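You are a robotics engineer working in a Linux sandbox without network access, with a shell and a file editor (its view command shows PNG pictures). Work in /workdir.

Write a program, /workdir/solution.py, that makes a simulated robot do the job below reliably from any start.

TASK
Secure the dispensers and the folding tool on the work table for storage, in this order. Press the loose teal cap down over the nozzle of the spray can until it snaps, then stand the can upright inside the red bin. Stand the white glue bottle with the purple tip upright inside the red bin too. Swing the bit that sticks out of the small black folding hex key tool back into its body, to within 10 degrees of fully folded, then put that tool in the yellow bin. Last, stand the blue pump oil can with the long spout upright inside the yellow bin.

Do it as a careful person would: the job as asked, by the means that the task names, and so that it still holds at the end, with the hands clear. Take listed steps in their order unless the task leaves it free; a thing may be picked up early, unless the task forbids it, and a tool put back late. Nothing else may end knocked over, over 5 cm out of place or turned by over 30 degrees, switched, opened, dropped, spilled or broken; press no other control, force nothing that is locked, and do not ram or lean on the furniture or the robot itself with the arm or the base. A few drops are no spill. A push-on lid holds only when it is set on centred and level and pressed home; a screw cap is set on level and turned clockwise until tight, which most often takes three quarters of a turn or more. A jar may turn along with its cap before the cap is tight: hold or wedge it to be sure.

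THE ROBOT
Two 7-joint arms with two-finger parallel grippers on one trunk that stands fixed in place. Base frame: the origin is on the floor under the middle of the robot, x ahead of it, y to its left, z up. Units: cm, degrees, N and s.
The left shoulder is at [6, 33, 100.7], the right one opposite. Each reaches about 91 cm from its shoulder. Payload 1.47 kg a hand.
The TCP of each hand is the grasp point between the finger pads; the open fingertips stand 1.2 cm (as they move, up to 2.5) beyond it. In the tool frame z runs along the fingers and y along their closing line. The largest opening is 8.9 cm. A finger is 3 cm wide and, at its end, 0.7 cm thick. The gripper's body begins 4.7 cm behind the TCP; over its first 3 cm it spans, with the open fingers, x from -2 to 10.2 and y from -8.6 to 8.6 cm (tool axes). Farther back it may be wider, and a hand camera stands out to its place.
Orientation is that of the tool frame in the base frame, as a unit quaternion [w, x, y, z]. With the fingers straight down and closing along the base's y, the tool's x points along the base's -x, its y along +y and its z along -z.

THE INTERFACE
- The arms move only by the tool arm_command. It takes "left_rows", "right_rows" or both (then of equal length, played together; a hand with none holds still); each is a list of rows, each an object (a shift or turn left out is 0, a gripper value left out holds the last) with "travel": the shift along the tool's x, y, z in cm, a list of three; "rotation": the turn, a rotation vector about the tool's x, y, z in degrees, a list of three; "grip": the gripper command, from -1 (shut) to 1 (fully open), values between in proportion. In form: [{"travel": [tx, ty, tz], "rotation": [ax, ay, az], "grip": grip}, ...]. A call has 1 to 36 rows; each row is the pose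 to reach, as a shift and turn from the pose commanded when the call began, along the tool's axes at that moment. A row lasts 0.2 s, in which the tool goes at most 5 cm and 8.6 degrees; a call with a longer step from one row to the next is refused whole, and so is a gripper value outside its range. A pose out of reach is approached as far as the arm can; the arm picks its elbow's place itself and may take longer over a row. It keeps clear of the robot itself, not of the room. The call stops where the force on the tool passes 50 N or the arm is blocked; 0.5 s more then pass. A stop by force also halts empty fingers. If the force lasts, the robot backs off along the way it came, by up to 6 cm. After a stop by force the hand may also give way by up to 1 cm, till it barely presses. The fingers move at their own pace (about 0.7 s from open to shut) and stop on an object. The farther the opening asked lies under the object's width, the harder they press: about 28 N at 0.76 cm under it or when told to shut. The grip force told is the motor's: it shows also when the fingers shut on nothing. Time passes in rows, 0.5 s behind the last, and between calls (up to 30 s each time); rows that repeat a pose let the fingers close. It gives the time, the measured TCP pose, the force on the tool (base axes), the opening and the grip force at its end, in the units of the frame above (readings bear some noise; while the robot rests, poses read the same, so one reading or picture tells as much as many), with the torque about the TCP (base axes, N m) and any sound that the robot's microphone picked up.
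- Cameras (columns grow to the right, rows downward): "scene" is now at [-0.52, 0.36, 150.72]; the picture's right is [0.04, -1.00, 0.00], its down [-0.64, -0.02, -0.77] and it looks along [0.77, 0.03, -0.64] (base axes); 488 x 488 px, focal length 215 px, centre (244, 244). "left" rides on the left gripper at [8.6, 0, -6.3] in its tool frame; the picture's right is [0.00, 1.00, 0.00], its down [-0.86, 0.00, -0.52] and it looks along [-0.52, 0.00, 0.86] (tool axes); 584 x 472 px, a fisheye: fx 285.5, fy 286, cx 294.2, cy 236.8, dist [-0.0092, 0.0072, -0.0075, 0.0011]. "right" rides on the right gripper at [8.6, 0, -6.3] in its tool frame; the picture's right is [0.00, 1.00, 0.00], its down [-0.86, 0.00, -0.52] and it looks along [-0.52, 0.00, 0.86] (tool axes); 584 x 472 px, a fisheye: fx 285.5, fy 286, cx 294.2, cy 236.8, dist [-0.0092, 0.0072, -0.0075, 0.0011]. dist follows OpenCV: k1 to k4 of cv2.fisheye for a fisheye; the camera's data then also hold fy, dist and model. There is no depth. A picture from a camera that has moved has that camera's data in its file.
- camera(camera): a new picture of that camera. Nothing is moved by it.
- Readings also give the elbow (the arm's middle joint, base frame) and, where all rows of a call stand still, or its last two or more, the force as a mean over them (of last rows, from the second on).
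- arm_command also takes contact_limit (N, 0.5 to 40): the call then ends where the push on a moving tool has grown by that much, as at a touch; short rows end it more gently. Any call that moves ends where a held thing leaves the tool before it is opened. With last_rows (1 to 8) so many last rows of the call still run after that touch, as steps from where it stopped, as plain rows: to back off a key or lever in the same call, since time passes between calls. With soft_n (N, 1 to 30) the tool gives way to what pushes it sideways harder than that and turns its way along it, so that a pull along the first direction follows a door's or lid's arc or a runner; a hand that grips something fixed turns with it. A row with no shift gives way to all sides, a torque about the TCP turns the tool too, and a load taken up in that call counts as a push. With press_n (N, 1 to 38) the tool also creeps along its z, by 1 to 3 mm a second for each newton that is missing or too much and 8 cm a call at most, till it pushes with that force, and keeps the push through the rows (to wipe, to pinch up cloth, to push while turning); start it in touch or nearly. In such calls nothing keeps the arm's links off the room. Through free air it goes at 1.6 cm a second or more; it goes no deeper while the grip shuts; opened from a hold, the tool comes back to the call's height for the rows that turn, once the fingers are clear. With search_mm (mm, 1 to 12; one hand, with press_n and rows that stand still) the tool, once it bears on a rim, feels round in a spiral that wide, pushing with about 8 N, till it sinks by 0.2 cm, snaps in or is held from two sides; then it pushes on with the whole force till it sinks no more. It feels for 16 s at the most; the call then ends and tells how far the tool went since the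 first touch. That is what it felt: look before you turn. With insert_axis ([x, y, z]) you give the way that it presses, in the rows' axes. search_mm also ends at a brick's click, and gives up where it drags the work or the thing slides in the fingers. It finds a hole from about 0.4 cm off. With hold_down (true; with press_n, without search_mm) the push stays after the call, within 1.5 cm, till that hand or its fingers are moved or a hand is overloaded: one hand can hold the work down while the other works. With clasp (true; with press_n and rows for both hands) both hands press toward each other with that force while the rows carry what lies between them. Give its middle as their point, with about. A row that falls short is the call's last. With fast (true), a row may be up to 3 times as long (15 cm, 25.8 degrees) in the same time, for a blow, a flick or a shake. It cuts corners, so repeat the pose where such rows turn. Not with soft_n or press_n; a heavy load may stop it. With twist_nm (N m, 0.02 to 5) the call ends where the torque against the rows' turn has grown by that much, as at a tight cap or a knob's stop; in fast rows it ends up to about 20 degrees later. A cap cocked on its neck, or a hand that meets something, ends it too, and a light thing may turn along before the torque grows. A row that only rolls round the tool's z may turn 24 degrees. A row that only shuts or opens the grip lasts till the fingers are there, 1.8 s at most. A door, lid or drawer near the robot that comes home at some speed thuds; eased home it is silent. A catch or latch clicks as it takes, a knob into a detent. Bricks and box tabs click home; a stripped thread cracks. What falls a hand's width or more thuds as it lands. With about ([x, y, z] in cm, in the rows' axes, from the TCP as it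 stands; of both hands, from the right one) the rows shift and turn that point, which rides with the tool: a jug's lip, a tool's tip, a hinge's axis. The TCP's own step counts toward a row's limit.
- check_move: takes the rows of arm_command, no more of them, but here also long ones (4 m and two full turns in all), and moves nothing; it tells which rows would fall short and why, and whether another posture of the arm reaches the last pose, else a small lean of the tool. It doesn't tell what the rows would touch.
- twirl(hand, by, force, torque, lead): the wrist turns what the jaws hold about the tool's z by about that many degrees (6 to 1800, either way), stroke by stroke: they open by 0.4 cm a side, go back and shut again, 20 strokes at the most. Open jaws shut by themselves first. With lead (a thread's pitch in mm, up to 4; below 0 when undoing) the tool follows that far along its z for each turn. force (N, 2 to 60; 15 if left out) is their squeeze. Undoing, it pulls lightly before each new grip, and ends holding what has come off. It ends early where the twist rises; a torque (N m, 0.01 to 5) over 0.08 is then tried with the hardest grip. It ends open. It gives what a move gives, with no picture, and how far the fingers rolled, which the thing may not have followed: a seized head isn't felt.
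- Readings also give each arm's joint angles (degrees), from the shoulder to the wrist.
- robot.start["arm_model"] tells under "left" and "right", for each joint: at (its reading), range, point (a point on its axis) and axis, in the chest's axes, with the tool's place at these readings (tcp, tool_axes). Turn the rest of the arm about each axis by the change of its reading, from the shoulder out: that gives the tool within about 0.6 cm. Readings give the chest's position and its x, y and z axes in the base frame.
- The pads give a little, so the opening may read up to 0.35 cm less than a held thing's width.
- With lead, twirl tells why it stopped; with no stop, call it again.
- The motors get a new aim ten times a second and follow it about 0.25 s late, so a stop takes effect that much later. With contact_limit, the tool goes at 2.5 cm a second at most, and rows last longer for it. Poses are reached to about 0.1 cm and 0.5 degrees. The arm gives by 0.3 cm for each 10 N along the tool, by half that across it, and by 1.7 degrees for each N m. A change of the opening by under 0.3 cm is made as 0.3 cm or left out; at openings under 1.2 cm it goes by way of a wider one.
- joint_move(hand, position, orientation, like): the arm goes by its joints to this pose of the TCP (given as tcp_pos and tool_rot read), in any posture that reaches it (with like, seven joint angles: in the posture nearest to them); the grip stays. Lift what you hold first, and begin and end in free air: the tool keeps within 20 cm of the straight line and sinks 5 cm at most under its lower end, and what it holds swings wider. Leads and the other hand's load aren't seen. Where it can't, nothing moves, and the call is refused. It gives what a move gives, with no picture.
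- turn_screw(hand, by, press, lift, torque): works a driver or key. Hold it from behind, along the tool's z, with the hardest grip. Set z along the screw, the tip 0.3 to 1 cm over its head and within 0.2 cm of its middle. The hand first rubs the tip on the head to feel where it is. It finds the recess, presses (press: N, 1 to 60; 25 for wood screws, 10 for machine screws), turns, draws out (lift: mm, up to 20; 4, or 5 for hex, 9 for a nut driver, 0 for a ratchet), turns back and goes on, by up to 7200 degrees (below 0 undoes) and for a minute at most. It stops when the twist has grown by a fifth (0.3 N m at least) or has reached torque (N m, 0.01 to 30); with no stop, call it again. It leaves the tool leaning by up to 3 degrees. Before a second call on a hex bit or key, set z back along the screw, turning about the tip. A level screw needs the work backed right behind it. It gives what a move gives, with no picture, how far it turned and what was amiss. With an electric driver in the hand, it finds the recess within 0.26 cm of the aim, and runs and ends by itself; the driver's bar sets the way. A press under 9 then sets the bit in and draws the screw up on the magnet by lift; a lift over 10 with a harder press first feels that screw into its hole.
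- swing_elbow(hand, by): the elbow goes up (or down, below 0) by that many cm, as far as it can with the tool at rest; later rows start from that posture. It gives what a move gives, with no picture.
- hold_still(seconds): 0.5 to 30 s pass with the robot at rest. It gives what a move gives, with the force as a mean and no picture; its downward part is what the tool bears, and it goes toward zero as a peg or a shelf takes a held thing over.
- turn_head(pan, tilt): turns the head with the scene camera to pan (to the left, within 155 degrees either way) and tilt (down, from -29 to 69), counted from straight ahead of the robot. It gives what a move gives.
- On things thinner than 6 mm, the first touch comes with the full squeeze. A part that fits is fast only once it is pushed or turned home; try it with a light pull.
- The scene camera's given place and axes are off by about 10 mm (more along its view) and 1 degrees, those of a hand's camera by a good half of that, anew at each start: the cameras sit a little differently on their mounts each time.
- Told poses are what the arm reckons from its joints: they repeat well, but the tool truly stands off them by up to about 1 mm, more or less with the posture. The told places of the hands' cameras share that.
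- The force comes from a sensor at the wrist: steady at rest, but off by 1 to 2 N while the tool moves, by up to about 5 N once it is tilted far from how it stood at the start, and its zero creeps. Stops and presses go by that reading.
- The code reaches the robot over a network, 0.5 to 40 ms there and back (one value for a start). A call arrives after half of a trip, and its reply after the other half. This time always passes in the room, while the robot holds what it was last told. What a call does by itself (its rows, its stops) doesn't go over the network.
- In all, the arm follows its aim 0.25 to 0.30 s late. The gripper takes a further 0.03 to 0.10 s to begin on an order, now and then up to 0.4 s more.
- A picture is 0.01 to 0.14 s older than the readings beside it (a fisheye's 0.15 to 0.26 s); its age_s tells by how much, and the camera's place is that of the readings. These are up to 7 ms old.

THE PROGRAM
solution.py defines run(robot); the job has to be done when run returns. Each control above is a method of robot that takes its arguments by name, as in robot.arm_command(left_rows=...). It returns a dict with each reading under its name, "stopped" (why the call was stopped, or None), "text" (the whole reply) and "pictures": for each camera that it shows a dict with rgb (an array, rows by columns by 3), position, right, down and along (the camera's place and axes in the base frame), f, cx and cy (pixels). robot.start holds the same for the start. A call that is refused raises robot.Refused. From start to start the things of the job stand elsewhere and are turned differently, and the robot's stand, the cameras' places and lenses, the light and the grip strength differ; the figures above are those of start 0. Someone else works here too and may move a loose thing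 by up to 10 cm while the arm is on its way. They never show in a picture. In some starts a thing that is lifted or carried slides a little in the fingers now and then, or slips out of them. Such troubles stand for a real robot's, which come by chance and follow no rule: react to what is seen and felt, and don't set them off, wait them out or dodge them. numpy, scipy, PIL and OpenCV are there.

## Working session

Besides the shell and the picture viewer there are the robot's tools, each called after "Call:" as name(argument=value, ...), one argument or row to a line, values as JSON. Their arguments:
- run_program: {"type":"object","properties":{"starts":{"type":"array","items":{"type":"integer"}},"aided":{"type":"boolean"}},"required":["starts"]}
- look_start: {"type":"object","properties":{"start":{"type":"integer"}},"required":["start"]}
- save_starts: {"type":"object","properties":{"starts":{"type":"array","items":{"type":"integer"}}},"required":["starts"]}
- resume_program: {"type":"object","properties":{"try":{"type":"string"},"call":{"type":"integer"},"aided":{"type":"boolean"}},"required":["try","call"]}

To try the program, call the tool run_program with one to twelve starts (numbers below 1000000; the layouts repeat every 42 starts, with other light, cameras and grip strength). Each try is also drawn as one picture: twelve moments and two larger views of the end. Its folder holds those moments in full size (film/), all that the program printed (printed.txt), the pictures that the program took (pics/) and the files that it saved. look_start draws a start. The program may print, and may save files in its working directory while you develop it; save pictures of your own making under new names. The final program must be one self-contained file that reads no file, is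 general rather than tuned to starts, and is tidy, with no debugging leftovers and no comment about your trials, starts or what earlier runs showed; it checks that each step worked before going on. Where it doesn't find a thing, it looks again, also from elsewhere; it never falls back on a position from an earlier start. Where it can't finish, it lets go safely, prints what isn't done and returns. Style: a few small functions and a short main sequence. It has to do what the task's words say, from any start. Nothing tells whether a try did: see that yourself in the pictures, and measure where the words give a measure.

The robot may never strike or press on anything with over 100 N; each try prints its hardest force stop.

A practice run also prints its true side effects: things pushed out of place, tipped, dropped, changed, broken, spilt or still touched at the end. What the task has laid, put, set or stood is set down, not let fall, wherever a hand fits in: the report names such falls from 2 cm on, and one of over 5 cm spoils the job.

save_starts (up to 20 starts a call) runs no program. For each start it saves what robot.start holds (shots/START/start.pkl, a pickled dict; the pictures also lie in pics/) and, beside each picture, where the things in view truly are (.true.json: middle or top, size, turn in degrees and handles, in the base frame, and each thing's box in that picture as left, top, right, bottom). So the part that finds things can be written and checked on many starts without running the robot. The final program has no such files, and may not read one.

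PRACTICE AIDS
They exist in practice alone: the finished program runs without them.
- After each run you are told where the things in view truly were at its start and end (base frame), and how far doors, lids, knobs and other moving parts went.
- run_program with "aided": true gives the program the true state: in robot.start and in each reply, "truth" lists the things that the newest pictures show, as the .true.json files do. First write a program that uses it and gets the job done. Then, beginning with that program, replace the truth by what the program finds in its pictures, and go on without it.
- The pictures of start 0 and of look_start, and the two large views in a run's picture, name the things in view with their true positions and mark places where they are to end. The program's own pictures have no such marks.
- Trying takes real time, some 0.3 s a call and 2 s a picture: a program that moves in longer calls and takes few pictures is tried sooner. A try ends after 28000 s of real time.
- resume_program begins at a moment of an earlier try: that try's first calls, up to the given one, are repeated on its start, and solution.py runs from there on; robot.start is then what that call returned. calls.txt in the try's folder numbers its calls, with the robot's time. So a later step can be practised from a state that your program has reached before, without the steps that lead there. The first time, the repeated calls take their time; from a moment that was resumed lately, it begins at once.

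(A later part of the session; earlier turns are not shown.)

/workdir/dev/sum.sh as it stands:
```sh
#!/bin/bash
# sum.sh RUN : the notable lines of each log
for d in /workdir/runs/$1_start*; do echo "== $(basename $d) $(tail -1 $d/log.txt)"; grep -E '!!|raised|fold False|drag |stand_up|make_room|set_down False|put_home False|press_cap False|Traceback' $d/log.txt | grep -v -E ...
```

Call:
run_program(
  starts=[53,42,43,48,54,55,59,60,61,62,63,64],
  aided=true,
)

```text
start 53: the program ran to its end; ended at 521 s after 345 calls; force stops 0; side effects: none; picture: runs/040_start53/film.png
truly, at the start (base frame, cm): contact cleaner can middle [53.2, 5.8, 79.6], turned 14.0 degrees; parts bin top [62.3, -10.6, 71.9], turned 101.0 degrees; glue bottle middle [54.2, -33.3, 80.2], turned -119.0 degrees; folding hex key tool middle [69.1, 5.5, 72.6], turned -135.0 degrees; parts bin middle [63.5, 39.4, 77.7], turned -33.0 degrees; oil can middle [56.4, -61.1, 80.8], turned -66.0 degrees; parts bin top [63.5, 39.4, 71.9], turned -33.0 degrees; lid middle [57.0, 18.0, 73.8], turned 90.0 degrees
truly, at the end (base frame, cm): contact cleaner can middle [68.4, -9.8, 80.0], turned 15.0 degrees; glue bottle middle [59.3, -9.2, 80.6], turned -110.0 degrees; fold-out cross-head bit middle [60.3, 34.7, 73.1], turned to 0.1 degrees (shut 0.0, open 180.0); folding hex key tool middle [60.2, 36.0, 73.0], turned -168.0 degrees; parts bin middle [63.5, 39.4, 77.7], turned -33.0 degrees; oil can middle [63.9, 40.5, 81.2], turned 21.0 degrees; parts bin top [63.5, 39.4, 71.9], turned -33.0 degrees; grey fan plug middle [55.0, -77.5, 93.0], turned 180.0 degrees
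truly, parts that move: fold-out cross-head bit turns from 0 (shut) to 180 (open) degrees: 178 at the start, -0 to 178 on the way, 0.1 at the end; six millimetre hex key turns from 0 (shut) to 180 (open) degrees: 0 at the start, 0 to 0.1 on the way, 0.1 at the end; five millimetre hex key turns from 0 (shut) to 180 (open) degrees: 0 at the start, 0 to 0.1 on the way, 0.1 at the end; four millimetre hex key turns from 0 (shut) to 180 (open) degrees: 0 at the start, 0 to 0.1 on the way, 0.1 at the end; hand vacuum switch turns from -11 (shut) to 11 (open) degrees: -11 at the start, -11 to -11 on the way, -11 at the end; fan rotor turns from 0 (shut) to 360 (open) degrees: -0 at the start, -0 to -0 on the way, -0 at the end; two millimetre hex key turns from 0 (shut) to 180 (open) degrees: 0 at the start, 0 to 0.1 on the way, 0.1 at the end; three millimetre hex key turns from 0 (shut) to 180 (open) degrees: 0 at the start, 0 to 0.1 on the way, 0.1 at the end

start 42: the program ran to its end; ended at 457 s after 290 calls; force stops 0; side effects: none; picture: runs/040_start42/film.png
truly, at the start (base frame, cm): contact cleaner can middle [60.6, 7.5, 79.6], turned -45.0 degrees; parts bin top [67.8, -13.7, 71.9], turned -161.0 degrees; glue bottle middle [71.9, -36.4, 80.2], turned -20.0 degrees; folding hex key tool middle [71.6, 16.9, 72.6], turned 35.0 degrees; parts bin middle [65.0, 37.1, 77.7], turned -147.0 degrees; oil can middle [76.3, -55.2, 80.8], turned 32.0 degrees
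truly, at the end (base frame, cm): contact cleaner can middle [65.5, -7.8, 80.0], turned -45.0 degrees; glue bottle middle [68.3, -15.4, 80.6], turned -55.0 degrees; fold-out cross-head bit middle [59.8, 39.4, 73.1], turned to 0.1 degrees (shut 0.0, open 180.0); folding hex key tool middle [61.0, 40.0, 73.0], turned 124.0 degrees; parts bin middle [65.0, 37.1, 77.7], turned -147.0 degrees; oil can middle [66.7, 30.6, 81.2], turned 75.0 degrees; parts bin top [65.0, 37.1, 71.9], turned -147.0 degrees
truly, parts that move: fold-out cross-head bit turns from 0 (shut) to 180 (open) degrees: 178 at the start, -0 to 178 on the way, 0.1 at the end; five millimetre hex key turns from 0 (shut) to 180 (open) degrees: 0 at the start, 0 to 0.1 on the way, 0.1 at the end; six millimetre hex key turns from 0 (shut) to 180 (open) degrees: 0 at the start, 0 to 0.1 on the way, 0.1 at the end; four millimetre hex key turns from 0 (shut) to 180 (open) degrees: 0 at the start, 0 to 0.1 on the way, 0.1 at the end; three millimetre hex key turns from 0 (shut) to 180 (open) degrees: 0 at the start, 0 to 0.1 on the way, 0.1 at the end; two millimetre hex key turns from 0 (shut) to 180 (open) degrees: 0 at the start, 0 to 0.1 on the way, 0.1 at the end; hand vacuum switch turns from -11 (shut) to 11 (open) degrees: -11 at the start, -11 to -11 on the way, -11 at the end; dust cup release button slides from 0 (shut) to 3 (open) mm: -0 at the start, -0 to -0 on the way, -0 at the end

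start 43: the program ran to its end; ended at 1539 s after 935 calls; force stops 0; side effects: none; picture: runs/040_start43/film.png
truly, at the start (base frame, cm): contact cleaner can middle [52.3, 4.5, 79.6], turned 19.0 degrees; parts bin top [55.5, -14.3, 71.9], turned 98.0 degrees; glue bottle middle [50.0, -35.5, 80.2], turned -84.0 degrees; folding hex key tool middle [65.1, 10.7, 72.6], turned -23.0 degrees; parts bin middle [55.6, 39.3, 77.7], turned 123.0 degrees; oil can middle [52.4, -55.2, 80.8], turned 89.0 degrees; parts bin top [55.6, 39.3, 71.9], turned 123.0 degrees; lid middle [52.0, 18.0, 73.8], turned 90.0 degrees; parts bin middle [55.5, -14.3, 77.7], turned 98.0 degrees
truly, at the end (base frame, cm): contact cleaner can middle [61.9, -13.4, 80.0], turned 17.0 degrees; parts bin top [55.5, -14.3, 71.9], turned 98.0 degrees; glue bottle middle [53.2, -14.6, 80.6], turned -66.0 degrees; fold-out cross-head bit middle [63.3, 4.2, 72.6], turned to 2.9 degrees (shut 0.0, open 180.0); folding hex key tool middle [64.2, 3.1, 72.6], turned -150.0 degrees; parts bin middle [55.6, 39.3, 77.7], turned 123.0 degrees; oil can middle [52.4, -55.2, 80.8], turned 89.0 degrees; parts bin top [55.6, 39.3, 71.9], turned 123.0 degrees; grey fan plug middle [50.0, -77.5, 93.0], turned -180.0 degrees
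truly, parts that move: fold-out cross-head bit turns from 0 (shut) to 180 (open) degrees: 178 at the start, -0 to 178 on the way, 2.9 at the end; five millimetre hex key turns from 0 (shut) to 180 (open) degrees: 0 at the start, 0 to 2.5 on the way, -0 at the end; six millimetre hex key turns from 0 (shut) to 180 (open) degrees: 0 at the start, 0 to 2.7 on the way, 0.3 at the end; four millimetre hex key turns from 0 (shut) to 180 (open) degrees: 0 at the start, 0 to 3.3 on the way, 2.8 at the end; three millimetre hex key turns from 0 (shut) to 180 (open) degrees: 0 at the start, 0 to 4.6 on the way, 4.1 at the end; hand vacuum switch turns from -11 (shut) to 11 (open) degrees: -11 at the start, -11 to -11 on the way, -11 at the end; dust cup release button slides from 0 (shut) to 3 (open) mm: -0 at the start, -0 to -0 on the way, -0 at the end; fan rotor turns from 0 (shut) to 360 (open) degrees: -0 at the start, -0 to -0 on the way, -0 at the end
Stopped: the tool could not be folded and put in the yellow bin. Not done: folding the tool and putting it in the yellow bin; standing the oil can in the yellow bin

start 48: the program ran to its end; ended at 464 s after 300 calls; force stops 0; side effects: none; picture: runs/040_start48/film.png
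truly, at the start (base frame, cm): contact cleaner can middle [51.8, 28.3, 79.6], turned -17.0 degrees; parts bin top [43.3, -1.3, 71.9], turned 86.0 degrees; glue bottle middle [40.4, -18.7, 80.2], turned 150.0 degrees; fold-out cross-head bit middle [40.9, 19.4, 72.5], turned to 178.0 degrees (shut 0.0, open 180.0); folding hex key tool middle [46.1, 18.6, 72.6], turned 84.0 degrees; parts bin middle [39.4, 52.5, 77.7], turned 103.0 degrees; oil can middle [60.8, -45.0, 80.8], turned -175.0 degrees; parts bin top [39.4, 52.5, 71.9], turned 103.0 degrees; parts bin middle [43.3, -1.3, 77.7], turned 86.0 degrees; lid middle [37.0, 33.0, 73.8], turned 90.0 degrees; spare nozzle wheel middle [35.3, 1.3, 72.4], turned 86.0 degrees; spare nozzle wheel middle [35.6, -4.3, 72.4], turned 86.0 degrees; five millimetre hex key middle [48.1, 18.1, 72.7], turned to 0.0 degrees (shut 0.0, open 180.0); six millimetre hex key middle [48.2, 19.0, 72.7], turned to 0.0 degrees (shut 0.0, open 180.0); hand vacuum cord middle [62.6, -2.5, 72.1]; silver hand vacuum middle [73.4, -4.3, 79.7], turned 85.0 degrees
truly, at the end (base frame, cm): contact cleaner can middle [49.7, -1.7, 80.0], turned -20.0 degrees; glue bottle middle [41.7, -3.3, 80.6], turned 146.0 degrees; fold-out cross-head bit middle [44.2, 53.4, 73.1], turned to 0.1 degrees (shut 0.0, open 180.0); folding hex key tool middle [44.3, 52.1, 73.0], turned 14.0 degrees; parts bin middle [39.4, 52.5, 77.7], turned 103.0 degrees; oil can middle [38.8, 50.6, 81.2], turned 157.0 degrees; parts bin top [39.4, 52.5, 71.9], turned 103.0 degrees; grey fan plug middle [35.0, -62.5, 93.0], turned -180.0 degrees; four millimetre hex key middle [43.9, 49.8, 73.0], turned to 0.1 degrees (shut 0.0, open 180.0); five millimetre hex key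 middle [44.5, 50.0, 73.0], turned to 0.1 degrees (shut 0.0, open 180.0); six millimetre hex key middle [45.4, 50.2, 73.0], turned to 0.1 degrees (shut 0.0, open 180.0); two millimetre hex key middle [42.9, 53.9, 73.1], turned to 0.1 degrees (shut 0.0, open 180.0); three millimetre hex key middle [44.7, 54.3, 73.1], turned to 0.1 degrees (shut 0.0, open 180.0); fan cord middle [55.8, -49.2, 74.9]
truly, parts that move: fold-out cross-head bit turns from 0 (shut) to 180 (open) degrees: 178 at the start, -0 to 178 on the way, 0.1 at the end; five millimetre hex key turns from 0 (shut) to 180 (open) degrees: 0 at the start, 0 to 0.1 on the way, 0.1 at the end; six millimetre hex key turns from 0 (shut) to 180 (open) degrees: 0 at the start, 0 to 0.1 on the way, 0.1 at the end; hand vacuum switch turns from -11 (shut) to 11 (open) degrees: -11 at the start, -11 to -11 on the way, -11 at the end; fan rotor turns from 0 (shut) to 360 (open) degrees: -0 at the start, -0 to -0 on the way, -0 at the end; four millimetre hex key turns from 0 (shut) to 180 (open) degrees: 0 at the start, 0 to 0.1 on the way, 0.1 at the end; three millimetre hex key turns from 0 (shut) to 180 (open) degrees: 0 at the start, 0 to 0.1 on the way, 0.1 at the end; two millimetre hex key turns from 0 (shut) to 180 (open) degrees: 0 at the start, 0 to 0.1 on the way, 0.1 at the end

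start 54: the program ran to its end; ended at 473 s after 303 calls; force stops 0; side effects: none; picture: runs/040_start54/film.png
truly, at the start (base frame, cm): contact cleaner can middle [54.4, 14.5, 79.6], turned -79.0 degrees; parts bin top [62.7, -13.8, 71.9], turned -95.0 degrees; glue bottle middle [56.7, -31.9, 80.2], turned 138.0 degrees; folding hex key tool middle [68.1, 11.5, 72.6], turned 52.0 degrees; parts bin middle [62.4, 41.4, 77.7], turned 86.0 degrees; oil can middle [60.1, -55.8, 80.8], turned -44.0 degrees; parts bin top [62.4, 41.4, 71.9], turned 86.0 degrees; lid middle [57.0, 23.0, 73.8], turned 90.0 degrees; parts bin middle [62.7, -13.8, 77.7], turned -95.0 degrees
truly, at the end (base frame, cm): contact cleaner can middle [56.2, -13.1, 80.0], turned -91.0 degrees; glue bottle middle [64.4, -14.0, 80.6], turned 161.0 degrees; fold-out cross-head bit middle [66.7, 41.4, 73.1], turned to 0.2 degrees (shut 0.0, open 180.0); folding hex key tool middle [67.0, 42.7, 73.0], turned 176.0 degrees; parts bin middle [62.4, 41.4, 77.7], turned 86.0 degrees; oil can middle [55.9, 39.6, 81.2], turned 45.0 degrees; parts bin top [62.4, 41.4, 71.9], turned 86.0 degrees; grey fan plug middle [55.0, -72.5, 93.0], turned 180.0 degrees; lid middle [56.2, -13.1, 87.2], turned 77.0 degrees
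truly, parts that move: fold-out cross-head bit turns from 0 (shut) to 180 (open) degrees: 178 at the start, -0 to 178 on the way, 0.2 at the end; five millimetre hex key turns from 0 (shut) to 180 (open) degrees: 0 at the start, 0 to 0.1 on the way, 0.1 at the end; six millimetre hex key turns from 0 (shut) to 180 (open) degrees: 0 at the start, 0 to 0.1 on the way, 0.1 at the end; three millimetre hex key turns from 0 (shut) to 180 (open) degrees: 0 at the start, 0 to 0.1 on the way, 0.1 at the end; fan rotor turns from 0 (shut) to 360 (open) degrees: -0 at the start, -0 to -0 on the way, -0 at the end; hand vacuum switch turns from -11 (shut) to 11 (open) degrees: -11 at the start, -11 to -11 on the way, -11 at the end; four millimetre hex key turns from 0 (shut) to 180 (open) degrees: 0 at the start, 0 to 0.1 on the way, 0.1 at the end; two millimetre hex key turns from 0 (shut) to 180 (open) degrees: 0 at the start, 0 to 0.1 on the way, 0.1 at the end

start 55: the program ran to its end; ended at 494 s after 326 calls; force stops 0; side effects: none; picture: runs/040_start55/film.png
truly, at the start (base frame, cm): contact cleaner can middle [40.5, 8.0, 79.6], turned -41.0 degrees; parts bin top [41.1, -10.9, 71.9], turned -105.0 degrees; glue bottle middle [48.0, -28.2, 80.2], turned 142.0 degrees; fold-out cross-head bit middle [45.9, 24.5, 72.5], turned to 178.0 degrees (shut 0.0, open 180.0); folding hex key tool middle [47.5, 19.5, 72.6], turned 20.0 degrees; parts bin middle [42.5, 43.1, 77.7], turned 34.0 degrees; oil can middle [57.7, -52.7, 80.8], turned -38.0 degrees; parts bin top [42.5, 43.1, 71.9], turned 34.0 degrees; lid middle [37.0, 23.0, 73.8], turned 90.0 degrees; parts bin middle [41.1, -10.9, 77.7], turned -105.0 degrees; spare nozzle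 wheel middle [49.2, -9.4, 72.4], turned -105.0 degrees; five millimetre hex key middle [47.9, 17.5, 72.7], turned to 0.0 degrees (shut 0.0, open 180.0); six millimetre hex key middle [48.8, 17.8, 72.7], turned to 0.0 degrees (shut 0.0, open 180.0); spare nozzle wheel middle [48.5, -14.9, 72.4], turned -105.0 degrees; hand vacuum cord middle [62.6, -12.5, 72.1]
truly, at the end (base frame, cm): contact cleaner can middle [35.1, -9.3, 80.0], turned -32.0 degrees; glue bottle middle [42.8, -11.4, 80.6], turned 156.0 degrees; fold-out cross-head bit middle [45.3, 39.4, 73.1], turned to 0.1 degrees (shut 0.0, open 180.0); folding hex key tool middle [44.9, 38.1, 73.0], turned -10.0 degrees; parts bin middle [42.5, 43.1, 77.7], turned 34.0 degrees; oil can middle [40.8, 49.6, 81.2], turned -103.0 degrees; parts bin top [42.5, 43.1, 71.9], turned 34.0 degrees; grey fan plug middle [35.0, -72.5, 93.0], turned 180.0 degrees; four millimetre hex key middle [43.5, 36.2, 73.0], turned to 0.1 degrees (shut 0.0, open 180.0); three millimetre hex key middle [46.2, 40.0, 73.1], turned to 0.1 degrees (shut 0.0, open 180.0); five millimetre hex key middle [44.2, 36.1, 73.0], turned to 0.1 degrees (shut 0.0, open 180.0); six millimetre hex key middle [45.1, 35.9, 73.0], turned to 0.1 degrees (shut 0.0, open 180.0); lid middle [35.1, -9.3, 87.2], turned 98.0 degrees
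truly, parts that move: fold-out cross-head bit turns from 0 (shut) to 180 (open) degrees: 178 at the start, -0 to 178 on the way, 0.1 at the end; five millimetre hex key turns from 0 (shut) to 180 (open) degrees: 0 at the start, 0 to 0.1 on the way, 0.1 at the end; six millimetre hex key turns from 0 (shut) to 180 (open) degrees: 0 at the start, 0 to 0.1 on the way, 0.1 at the end; four millimetre hex key turns from 0 (shut) to 180 (open) degrees: 0 at the start, 0 to 0.1 on the way, 0.1 at the end; hand vacuum switch turns from -11 (shut) to 11 (open) degrees: -11 at the start, -11 to -11 on the way, -11 at the end; dust cup release button slides from 0 (shut) to 3 (open) mm: -0 at the start, -0 to -0 on the way, -0 at the end; fan rotor turns from 0 (shut) to 360 (open) degrees: -0 at the start, -0 to -0 on the way, -0 at the end; two millimetre hex key turns from 0 (shut) to 180 (open) degrees: 0 at the start, 0 to 0.1 on the way, 0.1 at the end

start 59: the program ran to its end; ended at 507 s after 335 calls; force stops 0; side effects: none; picture: runs/040_start59/film.png
truly, at the start (base frame, cm): contact cleaner can middle [42.6, 27.3, 79.6], turned -135.0 degrees; parts bin top [33.4, 1.5, 71.9], turned 5.0 degrees; glue bottle middle [34.8, -26.3, 80.2], turned -48.0 degrees; folding hex key tool middle [69.6, 20.5, 72.6], turned -32.0 degrees; parts bin middle [36.4, 48.7, 77.7], turned 3.0 degrees; oil can middle [41.4, -43.9, 80.8], turned 161.0 degrees; parts bin top [36.4, 48.7, 71.9], turned 3.0 degrees; parts bin middle [33.4, 1.5, 77.7], turned 5.0 degrees; hand vacuum cord middle [57.6, -7.5, 72.1]; spare nozzle wheel middle [34.7, 9.8, 72.4], turned 5.0 degrees; lid middle [32.0, 28.0, 73.8], turned 90.0 degrees; silver hand vacuum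 middle [68.4, -9.3, 79.7], turned 85.0 degrees; spare nozzle wheel middle [29.3, 8.7, 72.4], turned 5.0 degrees; black hand vacuum plug middle [59.5, 20.0, 73.4], turned -25.0 degrees; yellow desk fan middle [74.8, -30.2, 86.2], turned 89.0 degrees
truly, at the end (base frame, cm): contact cleaner can middle [34.0, -5.0, 80.0], turned -132.0 degrees; parts bin top [33.4, 1.5, 71.9], turned 5.0 degrees; glue bottle middle [35.0, 3.8, 80.6], turned 5.0 degrees; folding hex key tool middle [37.8, 43.0, 73.0], turned -132.0 degrees; parts bin middle [36.4, 48.7, 77.7], turned 4.0 degrees; oil can middle [38.4, 49.6, 81.2], turned 130.0 degrees; parts bin top [36.4, 48.7, 71.9], turned 4.0 degrees; grey fan plug middle [30.0, -67.5, 93.0], turned 180.0 degrees; six millimetre hex key middle [35.8, 43.9, 73.0], turned to 0.1 degrees (shut 0.0, open 180.0); two millimetre hex key middle [39.9, 42.3, 73.1], turned to 0.1 degrees (shut 0.0, open 180.0); fan cord middle [50.8, -54.3, 74.9]; lid middle [34.0, -5.0, 87.2], turned 44.0 degrees
truly, parts that move: fold-out cross-head bit turns from 0 (shut) to 180 (open) degrees: 178 at the start, -0 to 178 on the way, 1.1 at the end; four millimetre hex key turns from 0 (shut) to 180 (open) degrees: 0 at the start, 0 to 0.1 on the way, 0.1 at the end; five millimetre hex key turns from 0 (shut) to 180 (open) degrees: 0 at the start, 0 to 0.1 on the way, 0.1 at the end; six millimetre hex key turns from 0 (shut) to 180 (open) degrees: 0 at the start, 0 to 0.1 on the way, 0.1 at the end; hand vacuum switch turns from -11 (shut) to 11 (open) degrees: -11 at the start, -11 to -11 on the way, -11 at the end; dust cup release button slides from 0 (shut) to 3 (open) mm: -0 at the start, -0 to -0 on the way, -0 at the end; fan rotor turns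 from 0 (shut) to 360 (open) degrees: -0 at the start, -0 to -0 on the way, -0 at the end; two millimetre hex key turns from 0 (shut) to 180 (open) degrees: 0 at the start, 0 to 0.1 on the way, 0.1 at the end

start 60: the program ran to its end; ended at 472 s after 291 calls; force stops 0; side effects: none; picture: runs/040_start60/film.png
truly, at the start (base frame, cm): contact cleaner can middle [52.7, 24.0, 79.6], turned 59.0 degrees; parts bin top [45.2, -1.7, 71.9], turned -168.0 degrees; glue bottle middle [37.9, -28.2, 80.2], turned -151.0 degrees; folding hex key tool middle [59.0, 11.6, 72.6], turned -2.0 degrees; parts bin middle [52.6, 49.5, 77.7], turned 168.0 degrees; oil can middle [64.8, -48.2, 80.8], turned 177.0 degrees; parts bin top [52.6, 49.5, 71.9], turned 168.0 degrees; lid middle [42.0, 28.0, 73.8], turned 90.0 degrees; parts bin middle [45.2, -1.7, 77.7], turned -168.0 degrees; spare nozzle wheel middle [45.0, -10.1, 72.4], turned -168.0 degrees; spare nozzle wheel middle [50.2, -8.3, 72.4], turned -168.0 degrees
truly, at the end (base frame, cm): contact cleaner can middle [43.8, 4.4, 80.0], turned 52.0 degrees; glue bottle middle [45.4, -3.4, 80.6], turned -93.0 degrees; fold-out cross-head bit middle [53.6, 53.7, 73.1], turned to 0.1 degrees (shut 0.0, open 180.0); folding hex key tool middle [53.0, 54.9, 73.0], turned -145.0 degrees; parts bin middle [52.6, 49.5, 77.7], turned 168.0 degrees; oil can middle [53.4, 42.9, 81.2], turned 127.0 degrees; grey fan plug middle [40.0, -67.5, 93.0], turned -180.0 degrees; three millimetre hex key middle [53.4, 52.6, 73.1], turned to 0.1 degrees (shut 0.0, open 180.0); six millimetre hex key middle [51.3, 56.3, 73.0], turned to 0.1 degrees (shut 0.0, open 180.0); five millimetre hex key middle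 [52.0, 56.8, 73.0], turned to 0.1 degrees (shut 0.0, open 180.0); four millimetre hex key middle [52.6, 57.2, 73.0], turned to 0.1 degrees (shut 0.0, open 180.0)
truly, parts that move: fold-out cross-head bit turns from 0 (shut) to 180 (open) degrees: 178 at the start, -0 to 178 on the way, 0.1 at the end; four millimetre hex key turns from 0 (shut) to 180 (open) degrees: 0 at the start, 0 to 0.1 on the way, 0.1 at the end; five millimetre hex key turns from 0 (shut) to 180 (open) degrees: 0 at the start, 0 to 0.1 on the way, 0.1 at the end; six millimetre hex key turns from 0 (shut) to 180 (open) degrees: 0 at the start, 0 to 0.1 on the way, 0.1 at the end; hand vacuum switch turns from -11 (shut) to 11 (open) degrees: -11 at the start, -11 to -11 on the way, -11 at the end; fan rotor turns from 0 (shut) to 360 (open) degrees: -0 at the start, -0 to -0 on the way, -0 at the end; three millimetre hex key turns from 0 (shut) to 180 (open) degrees: 0 at the start, 0 to 0.1 on the way, 0.1 at the end; two millimetre hex key turns from 0 (shut) to 180 (open) degrees: 0 at the start, 0 to 0.1 on the way, 0.1 at the end

start 61: the program ran to its end; ended at 467 s after 306 calls; force stops 0; side effects: none; picture: runs/040_start61/film.png
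truly, at the start (base frame, cm): contact cleaner can middle [47.8, 18.7, 79.6], turned 33.0 degrees; parts bin top [53.0, 0.0, 71.9], turned 180.0 degrees; glue bottle middle [52.0, -18.1, 80.2], turned 98.0 degrees; folding hex key tool middle [59.9, 24.3, 72.6], turned -62.0 degrees; parts bin middle [48.4, 51.1, 77.7], turned 0.0 degrees; oil can middle [68.2, -44.8, 80.8], turned 1.0 degrees; parts bin top [48.4, 51.1, 71.9], turned 0.0 degrees; parts bin middle [53.0, 0.0, 77.7], turned 180.0 degrees; lid middle [47.0, 33.0, 73.8], turned 90.0 degrees; spare nozzle wheel middle [51.0, -8.2, 72.4], turned 180.0 degrees; spare nozzle wheel middle [56.5, -7.5, 72.4], turned 180.0 degrees; six millimetre hex key middle [58.3, 22.8, 72.7], turned to 0.0 degrees (shut 0.0, open 180.0)
truly, at the end (base frame, cm): contact cleaner can middle [52.9, 6.4, 80.0], turned 38.0 degrees; parts bin top [53.0, 0.0, 71.9], turned -180.0 degrees; glue bottle middle [53.0, -1.4, 80.6], turned 92.0 degrees; fold-out cross-head bit middle [50.4, 44.2, 73.1], turned to 0.1 degrees (shut 0.0, open 180.0); folding hex key tool middle [49.6, 45.3, 73.0], turned -135.0 degrees; parts bin middle [48.4, 51.1, 77.7], turned 0.0 degrees; oil can middle [48.3, 52.2, 81.2], turned 54.0 degrees; grey fan plug middle [45.0, -62.5, 93.0], turned 180.0 degrees; six millimetre hex key middle [47.6, 46.4, 73.0], turned to 0.2 degrees (shut 0.0, open 180.0); five millimetre hex key middle [48.3, 47.0, 73.0], turned to 0.2 degrees (shut 0.0, open 180.0); four millimetre hex key middle [48.7, 47.5, 73.0], turned to 0.2 degrees (shut 0.0, open 180.0)
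truly, parts that move: six millimetre hex key turns from 0 (shut) to 180 (open) degrees: 0 at the start, 0 to 0.2 on the way, 0.2 at the end; fold-out cross-head bit turns from 0 (shut) to 180 (open) degrees: 178 at the start, -0 to 178 on the way, 0.1 at the end; five millimetre hex key turns from 0 (shut) to 180 (open) degrees: 0 at the start, 0 to 0.2 on the way, 0.2 at the end; fan rotor turns from 0 (shut) to 360 (open) degrees: -0 at the start, -0 to -0 on the way, -0 at the end; four millimetre hex key turns from 0 (shut) to 180 (open) degrees: 0 at the start, 0 to 0.2 on the way, 0.2 at the end; two millimetre hex key turns from 0 (shut) to 180 (open) degrees: 0 at the start, 0 to 0.1 on the way, 0.1 at the end; three millimetre hex key turns from 0 (shut) to 180 (open) degrees: 0 at the start, 0 to 0.1 on the way, 0.1 at the end; hand vacuum switch turns from -11 (shut) to 11 (open) degrees: -11 at the start, -11 to -11 on the way, -11 at the end

start 62: the program ran to its end; ended at 237 s after 160 calls; force stops 0; side effects: none; picture: runs/040_start62/film.png
truly, at the start (base frame, cm): contact cleaner can middle [67.6, 25.0, 79.6], turned -8.0 degrees; parts bin top [55.6, -4.8, 71.9], turned 30.0 degrees; glue bottle middle [47.4, -26.0, 80.2], turned -115.0 degrees; folding hex key tool middle [66.0, 15.0, 72.6], turned 90.0 degrees; parts bin middle [61.2, 46.4, 77.7], turned 85.0 degrees; oil can middle [51.0, -47.1, 80.8], turned -78.0 degrees; parts bin top [61.2, 46.4, 71.9], turned 85.0 degrees; lid middle [52.0, 28.0, 73.8], turned 90.0 degrees; parts bin middle [55.6, -4.8, 77.7], turned 30.0 degrees
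truly, at the end (base frame, cm): contact cleaner can middle [58.8, -10.5, 80.0], turned -8.0 degrees; glue bottle middle [67.0, 8.9, 80.2], turned 0.0 degrees; fold-out cross-head bit middle [60.7, 15.2, 72.5], turned to 178.0 degrees (shut 0.0, open 180.0); folding hex key tool middle [66.0, 15.0, 72.6], turned 90.0 degrees; parts bin middle [61.2, 46.4, 77.7], turned 85.0 degrees; oil can middle [51.0, -47.1, 80.8], turned -78.0 degrees; parts bin top [61.2, 46.4, 71.9], turned 85.0 degrees; grey fan plug middle [50.0, -67.5, 93.0], turned 180.0 degrees
truly, parts that move: fold-out cross-head bit turns from 0 (shut) to 180 (open) degrees: 178 at the start, 178 to 178 on the way, 178 at the end; five millimetre hex key turns from 0 (shut) to 180 (open) degrees: 0 at the start, 0 to 0 on the way, 0 at the end; six millimetre hex key turns from 0 (shut) to 180 (open) degrees: 0 at the start, 0 to 0 on the way, 0 at the end; hand vacuum switch turns from -11 (shut) to 11 (open) degrees: -11 at the start, -11 to -11 on the way, -11 at the end; fan rotor turns from 0 (shut) to 360 (open) degrees: -0 at the start, -0 to -0 on the way, -0 at the end; four millimetre hex key turns from 0 (shut) to 180 (open) degrees: 0 at the start, 0 to 0 on the way, 0 at the end; two millimetre hex key turns from 0 (shut) to 180 (open) degrees: 0 at the start, 0 to 0 on the way, 0 at the end; three millimetre hex key turns from 0 (shut) to 180 (open) degrees: 0 at the start, 0 to 0 on the way, 0 at the end
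Stopped: the arm is stopped while it carries the glue. Not done: standing the glue in the red bin; folding the tool and putting it in the yellow bin; standing the oil can in the yellow bin

start 63: the program ran to its end; ended at 212 s after 156 calls; force stops 0; side effects: glue is still touched; picture: runs/040_start63/film.png
truly, at the start (base frame, cm): contact cleaner can middle [73.2, 19.0, 79.6], turned -3.0 degrees; glue bottle middle [72.4, -32.3, 80.2], turned 163.0 degrees; folding hex key tool middle [69.2, 9.3, 72.6], turned 19.0 degrees; parts bin middle [67.7, 46.4, 77.7], turned -178.0 degrees; oil can middle [75.3, -51.0, 80.8], turned 74.0 degrees; lid middle [62.0, 23.0, 73.8], turned 90.0 degrees
truly, at the end (base frame, cm): contact cleaner can middle [66.3, -20.6, 80.0], turned 6.0 degrees; parts bin top [68.2, -14.6, 71.9], turned -16.0 degrees; glue bottle middle [71.8, -32.3, 95.5], turned 163.0 degrees; fold-out cross-head bit middle [67.7, 14.4, 72.5], turned to 178.0 degrees (shut 0.0, open 180.0); folding hex key tool middle [69.2, 9.3, 72.6], turned 19.0 degrees; parts bin middle [67.7, 46.4, 77.7], turned -178.0 degrees; oil can middle [75.3, -51.0, 80.8], turned 74.0 degrees; lid middle [66.3, -20.6, 87.2], turned 99.0 degrees; parts bin middle [68.2, -14.6, 77.7], turned -16.0 degrees; yellow desk fan middle [104.8, -35.1, 86.2], turned 90.0 degrees; fan rotor middle [106.4, -35.1, 87.0], turned to -0.0 degrees (shut 0.0, open 360.0); spare nozzle wheel middle [72.4, -7.3, 72.4], turned -16.0 degrees; hand vacuum cord middle [87.6, -12.5, 72.1]; fan cord middle [80.8, -59.2, 74.9]; spare nozzle wheel middle [66.9, -6.4, 72.4], turned -16.0 degrees; fan front grille middle [110.6, -35.2, 87.0], turned 90.0 degrees
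truly, parts that move: fold-out cross-head bit turns from 0 (shut) to 180 (open) degrees: 178 at the start, 178 to 178 on the way, 178 at the end; four millimetre hex key turns from 0 (shut) to 180 (open) degrees: 0 at the start, 0 to 0 on the way, 0 at the end; five millimetre hex key turns from 0 (shut) to 180 (open) degrees: 0 at the start, 0 to 0 on the way, 0 at the end; six millimetre hex key turns from 0 (shut) to 180 (open) degrees: 0 at the start, 0 to 0 on the way, 0 at the end; three millimetre hex key turns from 0 (shut) to 180 (open) degrees: 0 at the start, 0 to 0 on the way, 0 at the end; two millimetre hex key turns from 0 (shut) to 180 (open) degrees: 0 at the start, 0 to 0 on the way, 0 at the end; hand vacuum switch turns from -11 (shut) to 11 (open) degrees: -11 at the start, -11 to -11 on the way, -11 at the end; fan rotor turns from 0 (shut) to 360 (open) degrees: -0 at the start, -0 to -0 on the way, -0 at the end
Stopped: the arm is stopped while it carries the glue. Not done: standing the glue in the red bin; folding the tool and putting it in the yellow bin; standing the oil can in the yellow bin

start 64: the program ran to its end; ended at 484 s after 297 calls; force stops 0; side effects: none; picture: runs/040_start64/film.png
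truly, at the start (base frame, cm): contact cleaner can middle [60.3, 5.7, 79.6], turned -74.0 degrees; parts bin top [61.9, -9.4, 71.9], turned -90.0 degrees; glue bottle middle [72.3, -32.3, 80.2], turned 11.0 degrees; folding hex key tool middle [70.2, 28.1, 72.6], turned -83.0 degrees; parts bin middle [62.5, 46.5, 77.7], turned 68.0 degrees; oil can middle [61.6, -48.0, 80.8], turned 8.0 degrees; lid middle [57.0, 23.0, 73.8], turned 90.0 degrees; parts bin middle [61.9, -9.4, 77.7], turned -90.0 degrees
truly, at the end (base frame, cm): contact cleaner can middle [55.8, -9.5, 80.0], turned -74.0 degrees; glue bottle middle [63.6, -11.6, 80.6], turned -1.0 degrees; fold-out cross-head bit middle [66.5, 45.0, 73.1], turned to 0.4 degrees (shut 0.0, open 180.0); folding hex key tool middle [67.2, 46.2, 73.0], turned 157.0 degrees; parts bin middle [62.5, 46.5, 77.7], turned 68.0 degrees; oil can middle [55.9, 47.1, 81.2], turned 26.0 degrees; parts bin top [62.5, 46.5, 71.9], turned 68.0 degrees; grey fan plug middle [55.0, -72.5, 93.0], turned -180.0 degrees
truly, parts that move: fold-out cross-head bit turns from 0 (shut) to 180 (open) degrees: 180 at the start, -0 to 180 on the way, 0.4 at the end; six millimetre hex key turns from 0 (shut) to 180 (open) degrees: 0 at the start, 0 to 0.1 on the way, 0.1 at the end; five millimetre hex key turns from 0 (shut) to 180 (open) degrees: 0 at the start, 0 to 0.1 on the way, 0.1 at the end; fan rotor turns from 0 (shut) to 360 (open) degrees: -0 at the start, -0 to -0 on the way, -0 at the end; hand vacuum switch turns from -11 (shut) to 11 (open) degrees: -11 at the start, -11 to -11 on the way, -11 at the end; four millimetre hex key turns from 0 (shut) to 180 (open) degrees: 0 at the start, 0 to 0.1 on the way, 0.1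 at the end; two millimetre hex key turns from 0 (shut) to 180 (open) degrees: 0 at the start, 0 to 0.1 on the way, 0.1 at the end; three millimetre hex key turns from 0 (shut) to 180 (open) degrees: 0 at the start, 0 to 0.1 on the way, 0.1 at the end
```

```bash
cd /workdir; dev/sum.sh 040 | cut -c1-140 | head -90; for s in 62 63; do echo; tail -32 runs/040_start$s/log.txt | cut -c1-190; done
```

```text
== 040_start42 [290 457s] real 977
== 040_start43 [935 1539s] real 2714
[220 345s]   !! arm_command stopped in row 6 (left hand): the held thing left the tool;  
[256 421s]   !! arm_command stopped in row 6 (left hand): the held thing left the tool;  
== 040_start48 [300 464s] real 965
== 040_start53 [345 521s] real 1070
[142 199s]   !! arm_command stopped in row 6 (right hand): the held thing left the tool; 
[282 417s]   !! arm_command stopped in row 4 (right hand): the held thing left the tool; 
== 040_start54 [303 473s] real 1013
== 040_start55 [326 494s] real 992
[109 149s]   !! arm_command stopped in row 6 (left hand): the held thing left the tool;  
== 040_start59 [335 507s] real 1045
[74 93s] make_room  (1s)
== 040_start60 [291 472s] real 968
== 040_start61 [306 467s] real 985
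== 040_start62 [160 237s] real 518
[148 214s]   !! text right hand out of reach, approached as far as the arm can: row 3 (row 3: the arm is stretched; short by 2.1 c
[150 216s]   !! text right hand out of reach, approached as far as the arm can: row 1 (row 1: the arm is stretched; short by 2.6 c
[152 218s]   !! text right hand out of reach, approached as far as the arm can: row 1 (row 1: the arm is stretched; short by 2.8 c
[153 219s] carry raised Trouble('the arm is stopped while it carries the glue')
[153 219s] put_home raised Trouble('the arm is stopped while it carries the glue')
[154 220s]   !! text right hand out of reach, approached as far as the arm can: row 1 (row 1: the arm is stretched; short by 1.7 c
== 040_start63 [156 212s] real 514
[145 201s]   !! text right hand out of reach, approached as far as the arm can: row 3 (row 3: the arm is stretched; short by 1.1 c
[147 203s]   !! text right hand out of reach, approached as far as the arm can: row 1 (row 1: the arm is stretched; short by 3.4 c
[149 205s]   !! text right hand out of reach, approached as far as the arm can: row 1 (row 1: the arm is stretched; short by 3.4 c
[150 206s] carry raised Trouble('the arm is stopped while it carries the glue')
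[150 206s] set_down raised Trouble('the arm is stopped while it carries the glue')
[150 206s] put_home raised Trouble('the arm is stopped while it carries the glue')
[151 207s]   !! text right hand out of reach, approached as far as the arm can: row 1 (row 1: the arm is stretched; short by 3.6 c
[153 209s]   !! text right hand out of reach, approached as far as the arm can: row 1 (row 1: the arm is stretched; short by 3.4 c
[155 211s]   !! text right hand out of reach, approached as far as the arm can: row 1 (row 1: the arm is stretched; short by 3.2 c
[156 212s] carry raised Trouble('the arm is stopped while it carries the glue')
[156 212s] set_down raised Trouble('the arm is stopped while it carries the glue')
[156 212s] put_aside raised Trouble('the arm is stopped while it carries the glue')
== 040_start64 [297 484s] real 1013

[141 205s]   hold glue r w 4.12 F [-0.7 -0.1 -0.6] z 0.01
[142 207s]   hold glue r w 4.12 F [-0.6 -0.5 -3.2] z 2.78
[142 207s] pick r [ 48.12 -24.93  85.11] w 4.12 F [-0.6 -0.5 -3.2] q [ 21  17   0 115 -21  71 148] (0s)
[142 207s]   hold glue r w 4.12 F [-0.6 -0.5 -3.2] z 2.78
[142 207s] carry r [ 48.12 -24.93  85.11] w 4.12 F [-0.6 -0.5 -3.2] q [ 21  17   0 115 -21  71 148] (0s)
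[144 208s]   see red bin n1 q 0.00 [55.7  -5.04 71.63] face 0.00/0.00 yaw -60 tilt 0 moved 0.0 err [ 0.1  -0.24] -0.1 ttilt 0
[144 208s]   way glue rows 12 high 12 top 21 x 3/8/8 m 8
[145 211s]   hold glue r w 4.12 F [-0.2 -0.5 -2.8] z 15.89
[145 211s] carry r [53.4  -3.52 98.22] w 4.12 F [-0.2 -0.5 -2.8] q [ 37  43   5  54 -20 109 145] (0s)
[147 212s]   see red bin n2 q 0.53 [55.68 -4.96 71.63] face 0.07/0.00 yaw -59 tilt 0 moved 0.1 err [ 0.08 -0.16] 0.7 ttilt 0
[147 212s]   way glue rows 7 high 7 top 21 x 5/11/11 m -99
[148 214s]   !! text right hand out of reach, approached as far as the arm can: row 3 (row 3: the arm is stretched; short by 2.1 cm and 0.0 degrees)
[148 214s]   hold glue r w 4.12 F [-0.3 -0.4 -3.6] z 15.77
[149 215s]   way glue rows 6 high 6 top 24 x 6/11/11 m -99
[150 216s]   !! text right hand out of reach, approached as far as the arm can: row 1 (row 1: the arm is stretched; short by 2.6 cm and 0.0 degrees)
[150 216s]   hold glue r w 4.12 F [-0.4 -0.4 -3.2] z 16.19
[151 218s]   way glue rows 5 high 5 top 24 x 7/11/11 m -99
[152 218s]   !! text right hand out of reach, approached as far as the arm can: row 1 (row 1: the arm is stretched; short by 2.8 cm and 0.0 degrees)
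[152 218s]   hold glue r w 4.12 F [-0.4 -0.4 -3.5] z 16.28
[153 219s] carry raised Trouble('the arm is stopped while it carries the glue')
[153 219s] put_home raised Trouble('the arm is stopped while it carries the glue')
[153 219s]   way glue rows 20 high 17 top 19 x 6/22/22 m -99
[154 220s]   !! text right hand out of reach, approached as far as the arm can: row 1 (row 1: the arm is stretched; short by 1.7 cm and 2.0 degrees)
[154 220s]   hold glue r w 4.12 F [-0.5 -0.4 -3.3] z 17.03
[155 222s]   way glue rows 21 high 20 top 19 x 5/22/22 m 4
[156 226s]   hold glue r w 4.12 F [ 0.3 -1.2 -2.1] z 5.79
[156 226s] carry r [65.73  8.94 88.12] w 4.12 F [ 0.3 -1.2 -2.1] q [ 36  42   4  80 -35  40  62] (0s)
[157 232s]   hold glue r w 4.12 F [ 0.1 -1.5 -1.3] z 0.02
[157 232s]   let_go glue w 4.12 z 0.01 at [65.81  9.02]
[159 234s] set_down True r [65.78  9.04 98.6 ] w 5.15 F [ 0.4 -1.4  0.1] q [ 35  36   6  73 -29  51  54] (0s)
[159 234s] put_aside  (0s)
[160 237s] real 518

[141 195s] grab r [ 72.42 -32.07  87.08] w 2.93 F [-0.3 -0.1 -0.1] q [  -4   48    3   63    8   72 -109] (0s)
[141 195s]   hold glue r w 2.93 F [-0.3 -0.1 -0.1] z -0.07
[142 197s]   hold glue r w 2.93 F [ 0.   0.  -3.1] z 2.92
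[142 197s] pick r [ 72.51 -32.17  90.07] w 2.93 F [ 0.   0.  -3.1] q [  -4   47    3   59    7   77 -109] (0s)
[142 197s]   hold glue r w 2.93 F [ 0.   0.  -3.1] z 2.92
[142 197s] carry r [ 72.51 -32.17  90.07] w 2.93 F [ 0.   0.  -3.1] q [  -4   47    3   59    7   77 -109] (0s)
[144 198s]   see red bin n1 q 0.66 [ 68.29 -14.57  71.56] face 0.18/0.00 yaw -106 tilt 0 moved 0.2 err [0.09 0.03] -0.4 ttilt 0
[144 198s]   way glue rows 16 high 15 top 21 x 17/17/14 m -99
[145 201s]   !! text right hand out of reach, approached as far as the arm can: row 3 (row 3: the arm is stretched; short by 1.1 cm and 0.0 degrees)
[145 201s]   hold glue r w 2.93 F [-0.7  0.3 -2.2] z 13.48
[146 202s]   way glue rows 16 high 16 top 24 x 17/17/14 m -99
[147 203s]   !! text right hand out of reach, approached as far as the arm can: row 1 (row 1: the arm is stretched; short by 3.4 cm and 0.0 degrees)
[147 203s]   hold glue r w 2.93 F [-0.4  0.  -3.1] z 13.84
[148 204s]   way glue rows 16 high 16 top 24 x 17/17/14 m -99
[149 205s]   !! text right hand out of reach, approached as far as the arm can: row 1 (row 1: the arm is stretched; short by 3.4 cm and 0.0 degrees)
[149 205s]   hold glue r w 2.93 F [-0.6  0.3 -3. ] z 14.16
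[150 206s] carry raised Trouble('the arm is stopped while it carries the glue')
[150 206s] set_down raised Trouble('the arm is stopped while it carries the glue')
[150 206s] put_home raised Trouble('the arm is stopped while it carries the glue')
[150 206s]   way glue rows 20 high 19 top 24 x 17/17/9 m -99
[151 207s]   !! text right hand out of reach, approached as far as the arm can: row 1 (row 1: the arm is stretched; short by 3.6 cm and 0.0 degrees)
[151 207s]   hold glue r w 2.93 F [-0.2 -0.1 -3. ] z 14.5
[152 208s]   way glue rows 20 high 19 top 24 x 17/17/9 m -99
[153 209s]   !! text right hand out of reach, approached as far as the arm can: row 1 (row 1: the arm is stretched; short by 3.4 cm and 0.0 degrees)
[153 209s]   hold glue r w 2.93 F [-0.7  0.5 -3. ] z 14.73
[154 210s]   way glue rows 20 high 19 top 24 x 16/16/9 m -99
[155 211s]   !! text right hand out of reach, approached as far as the arm can: row 1 (row 1: the arm is stretched; short by 3.2 cm and 0.0 degrees)
[155 211s]   hold glue r w 2.93 F [-0.1  0.  -2.7] z 15.15
[156 212s] carry raised Trouble('the arm is stopped while it carries the glue')
[156 212s] set_down raised Trouble('the arm is stopped while it carries the glue')
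[156 212s] put_aside raised Trouble('the arm is stopped while it carries the glue')
[156 212s] real 514
```

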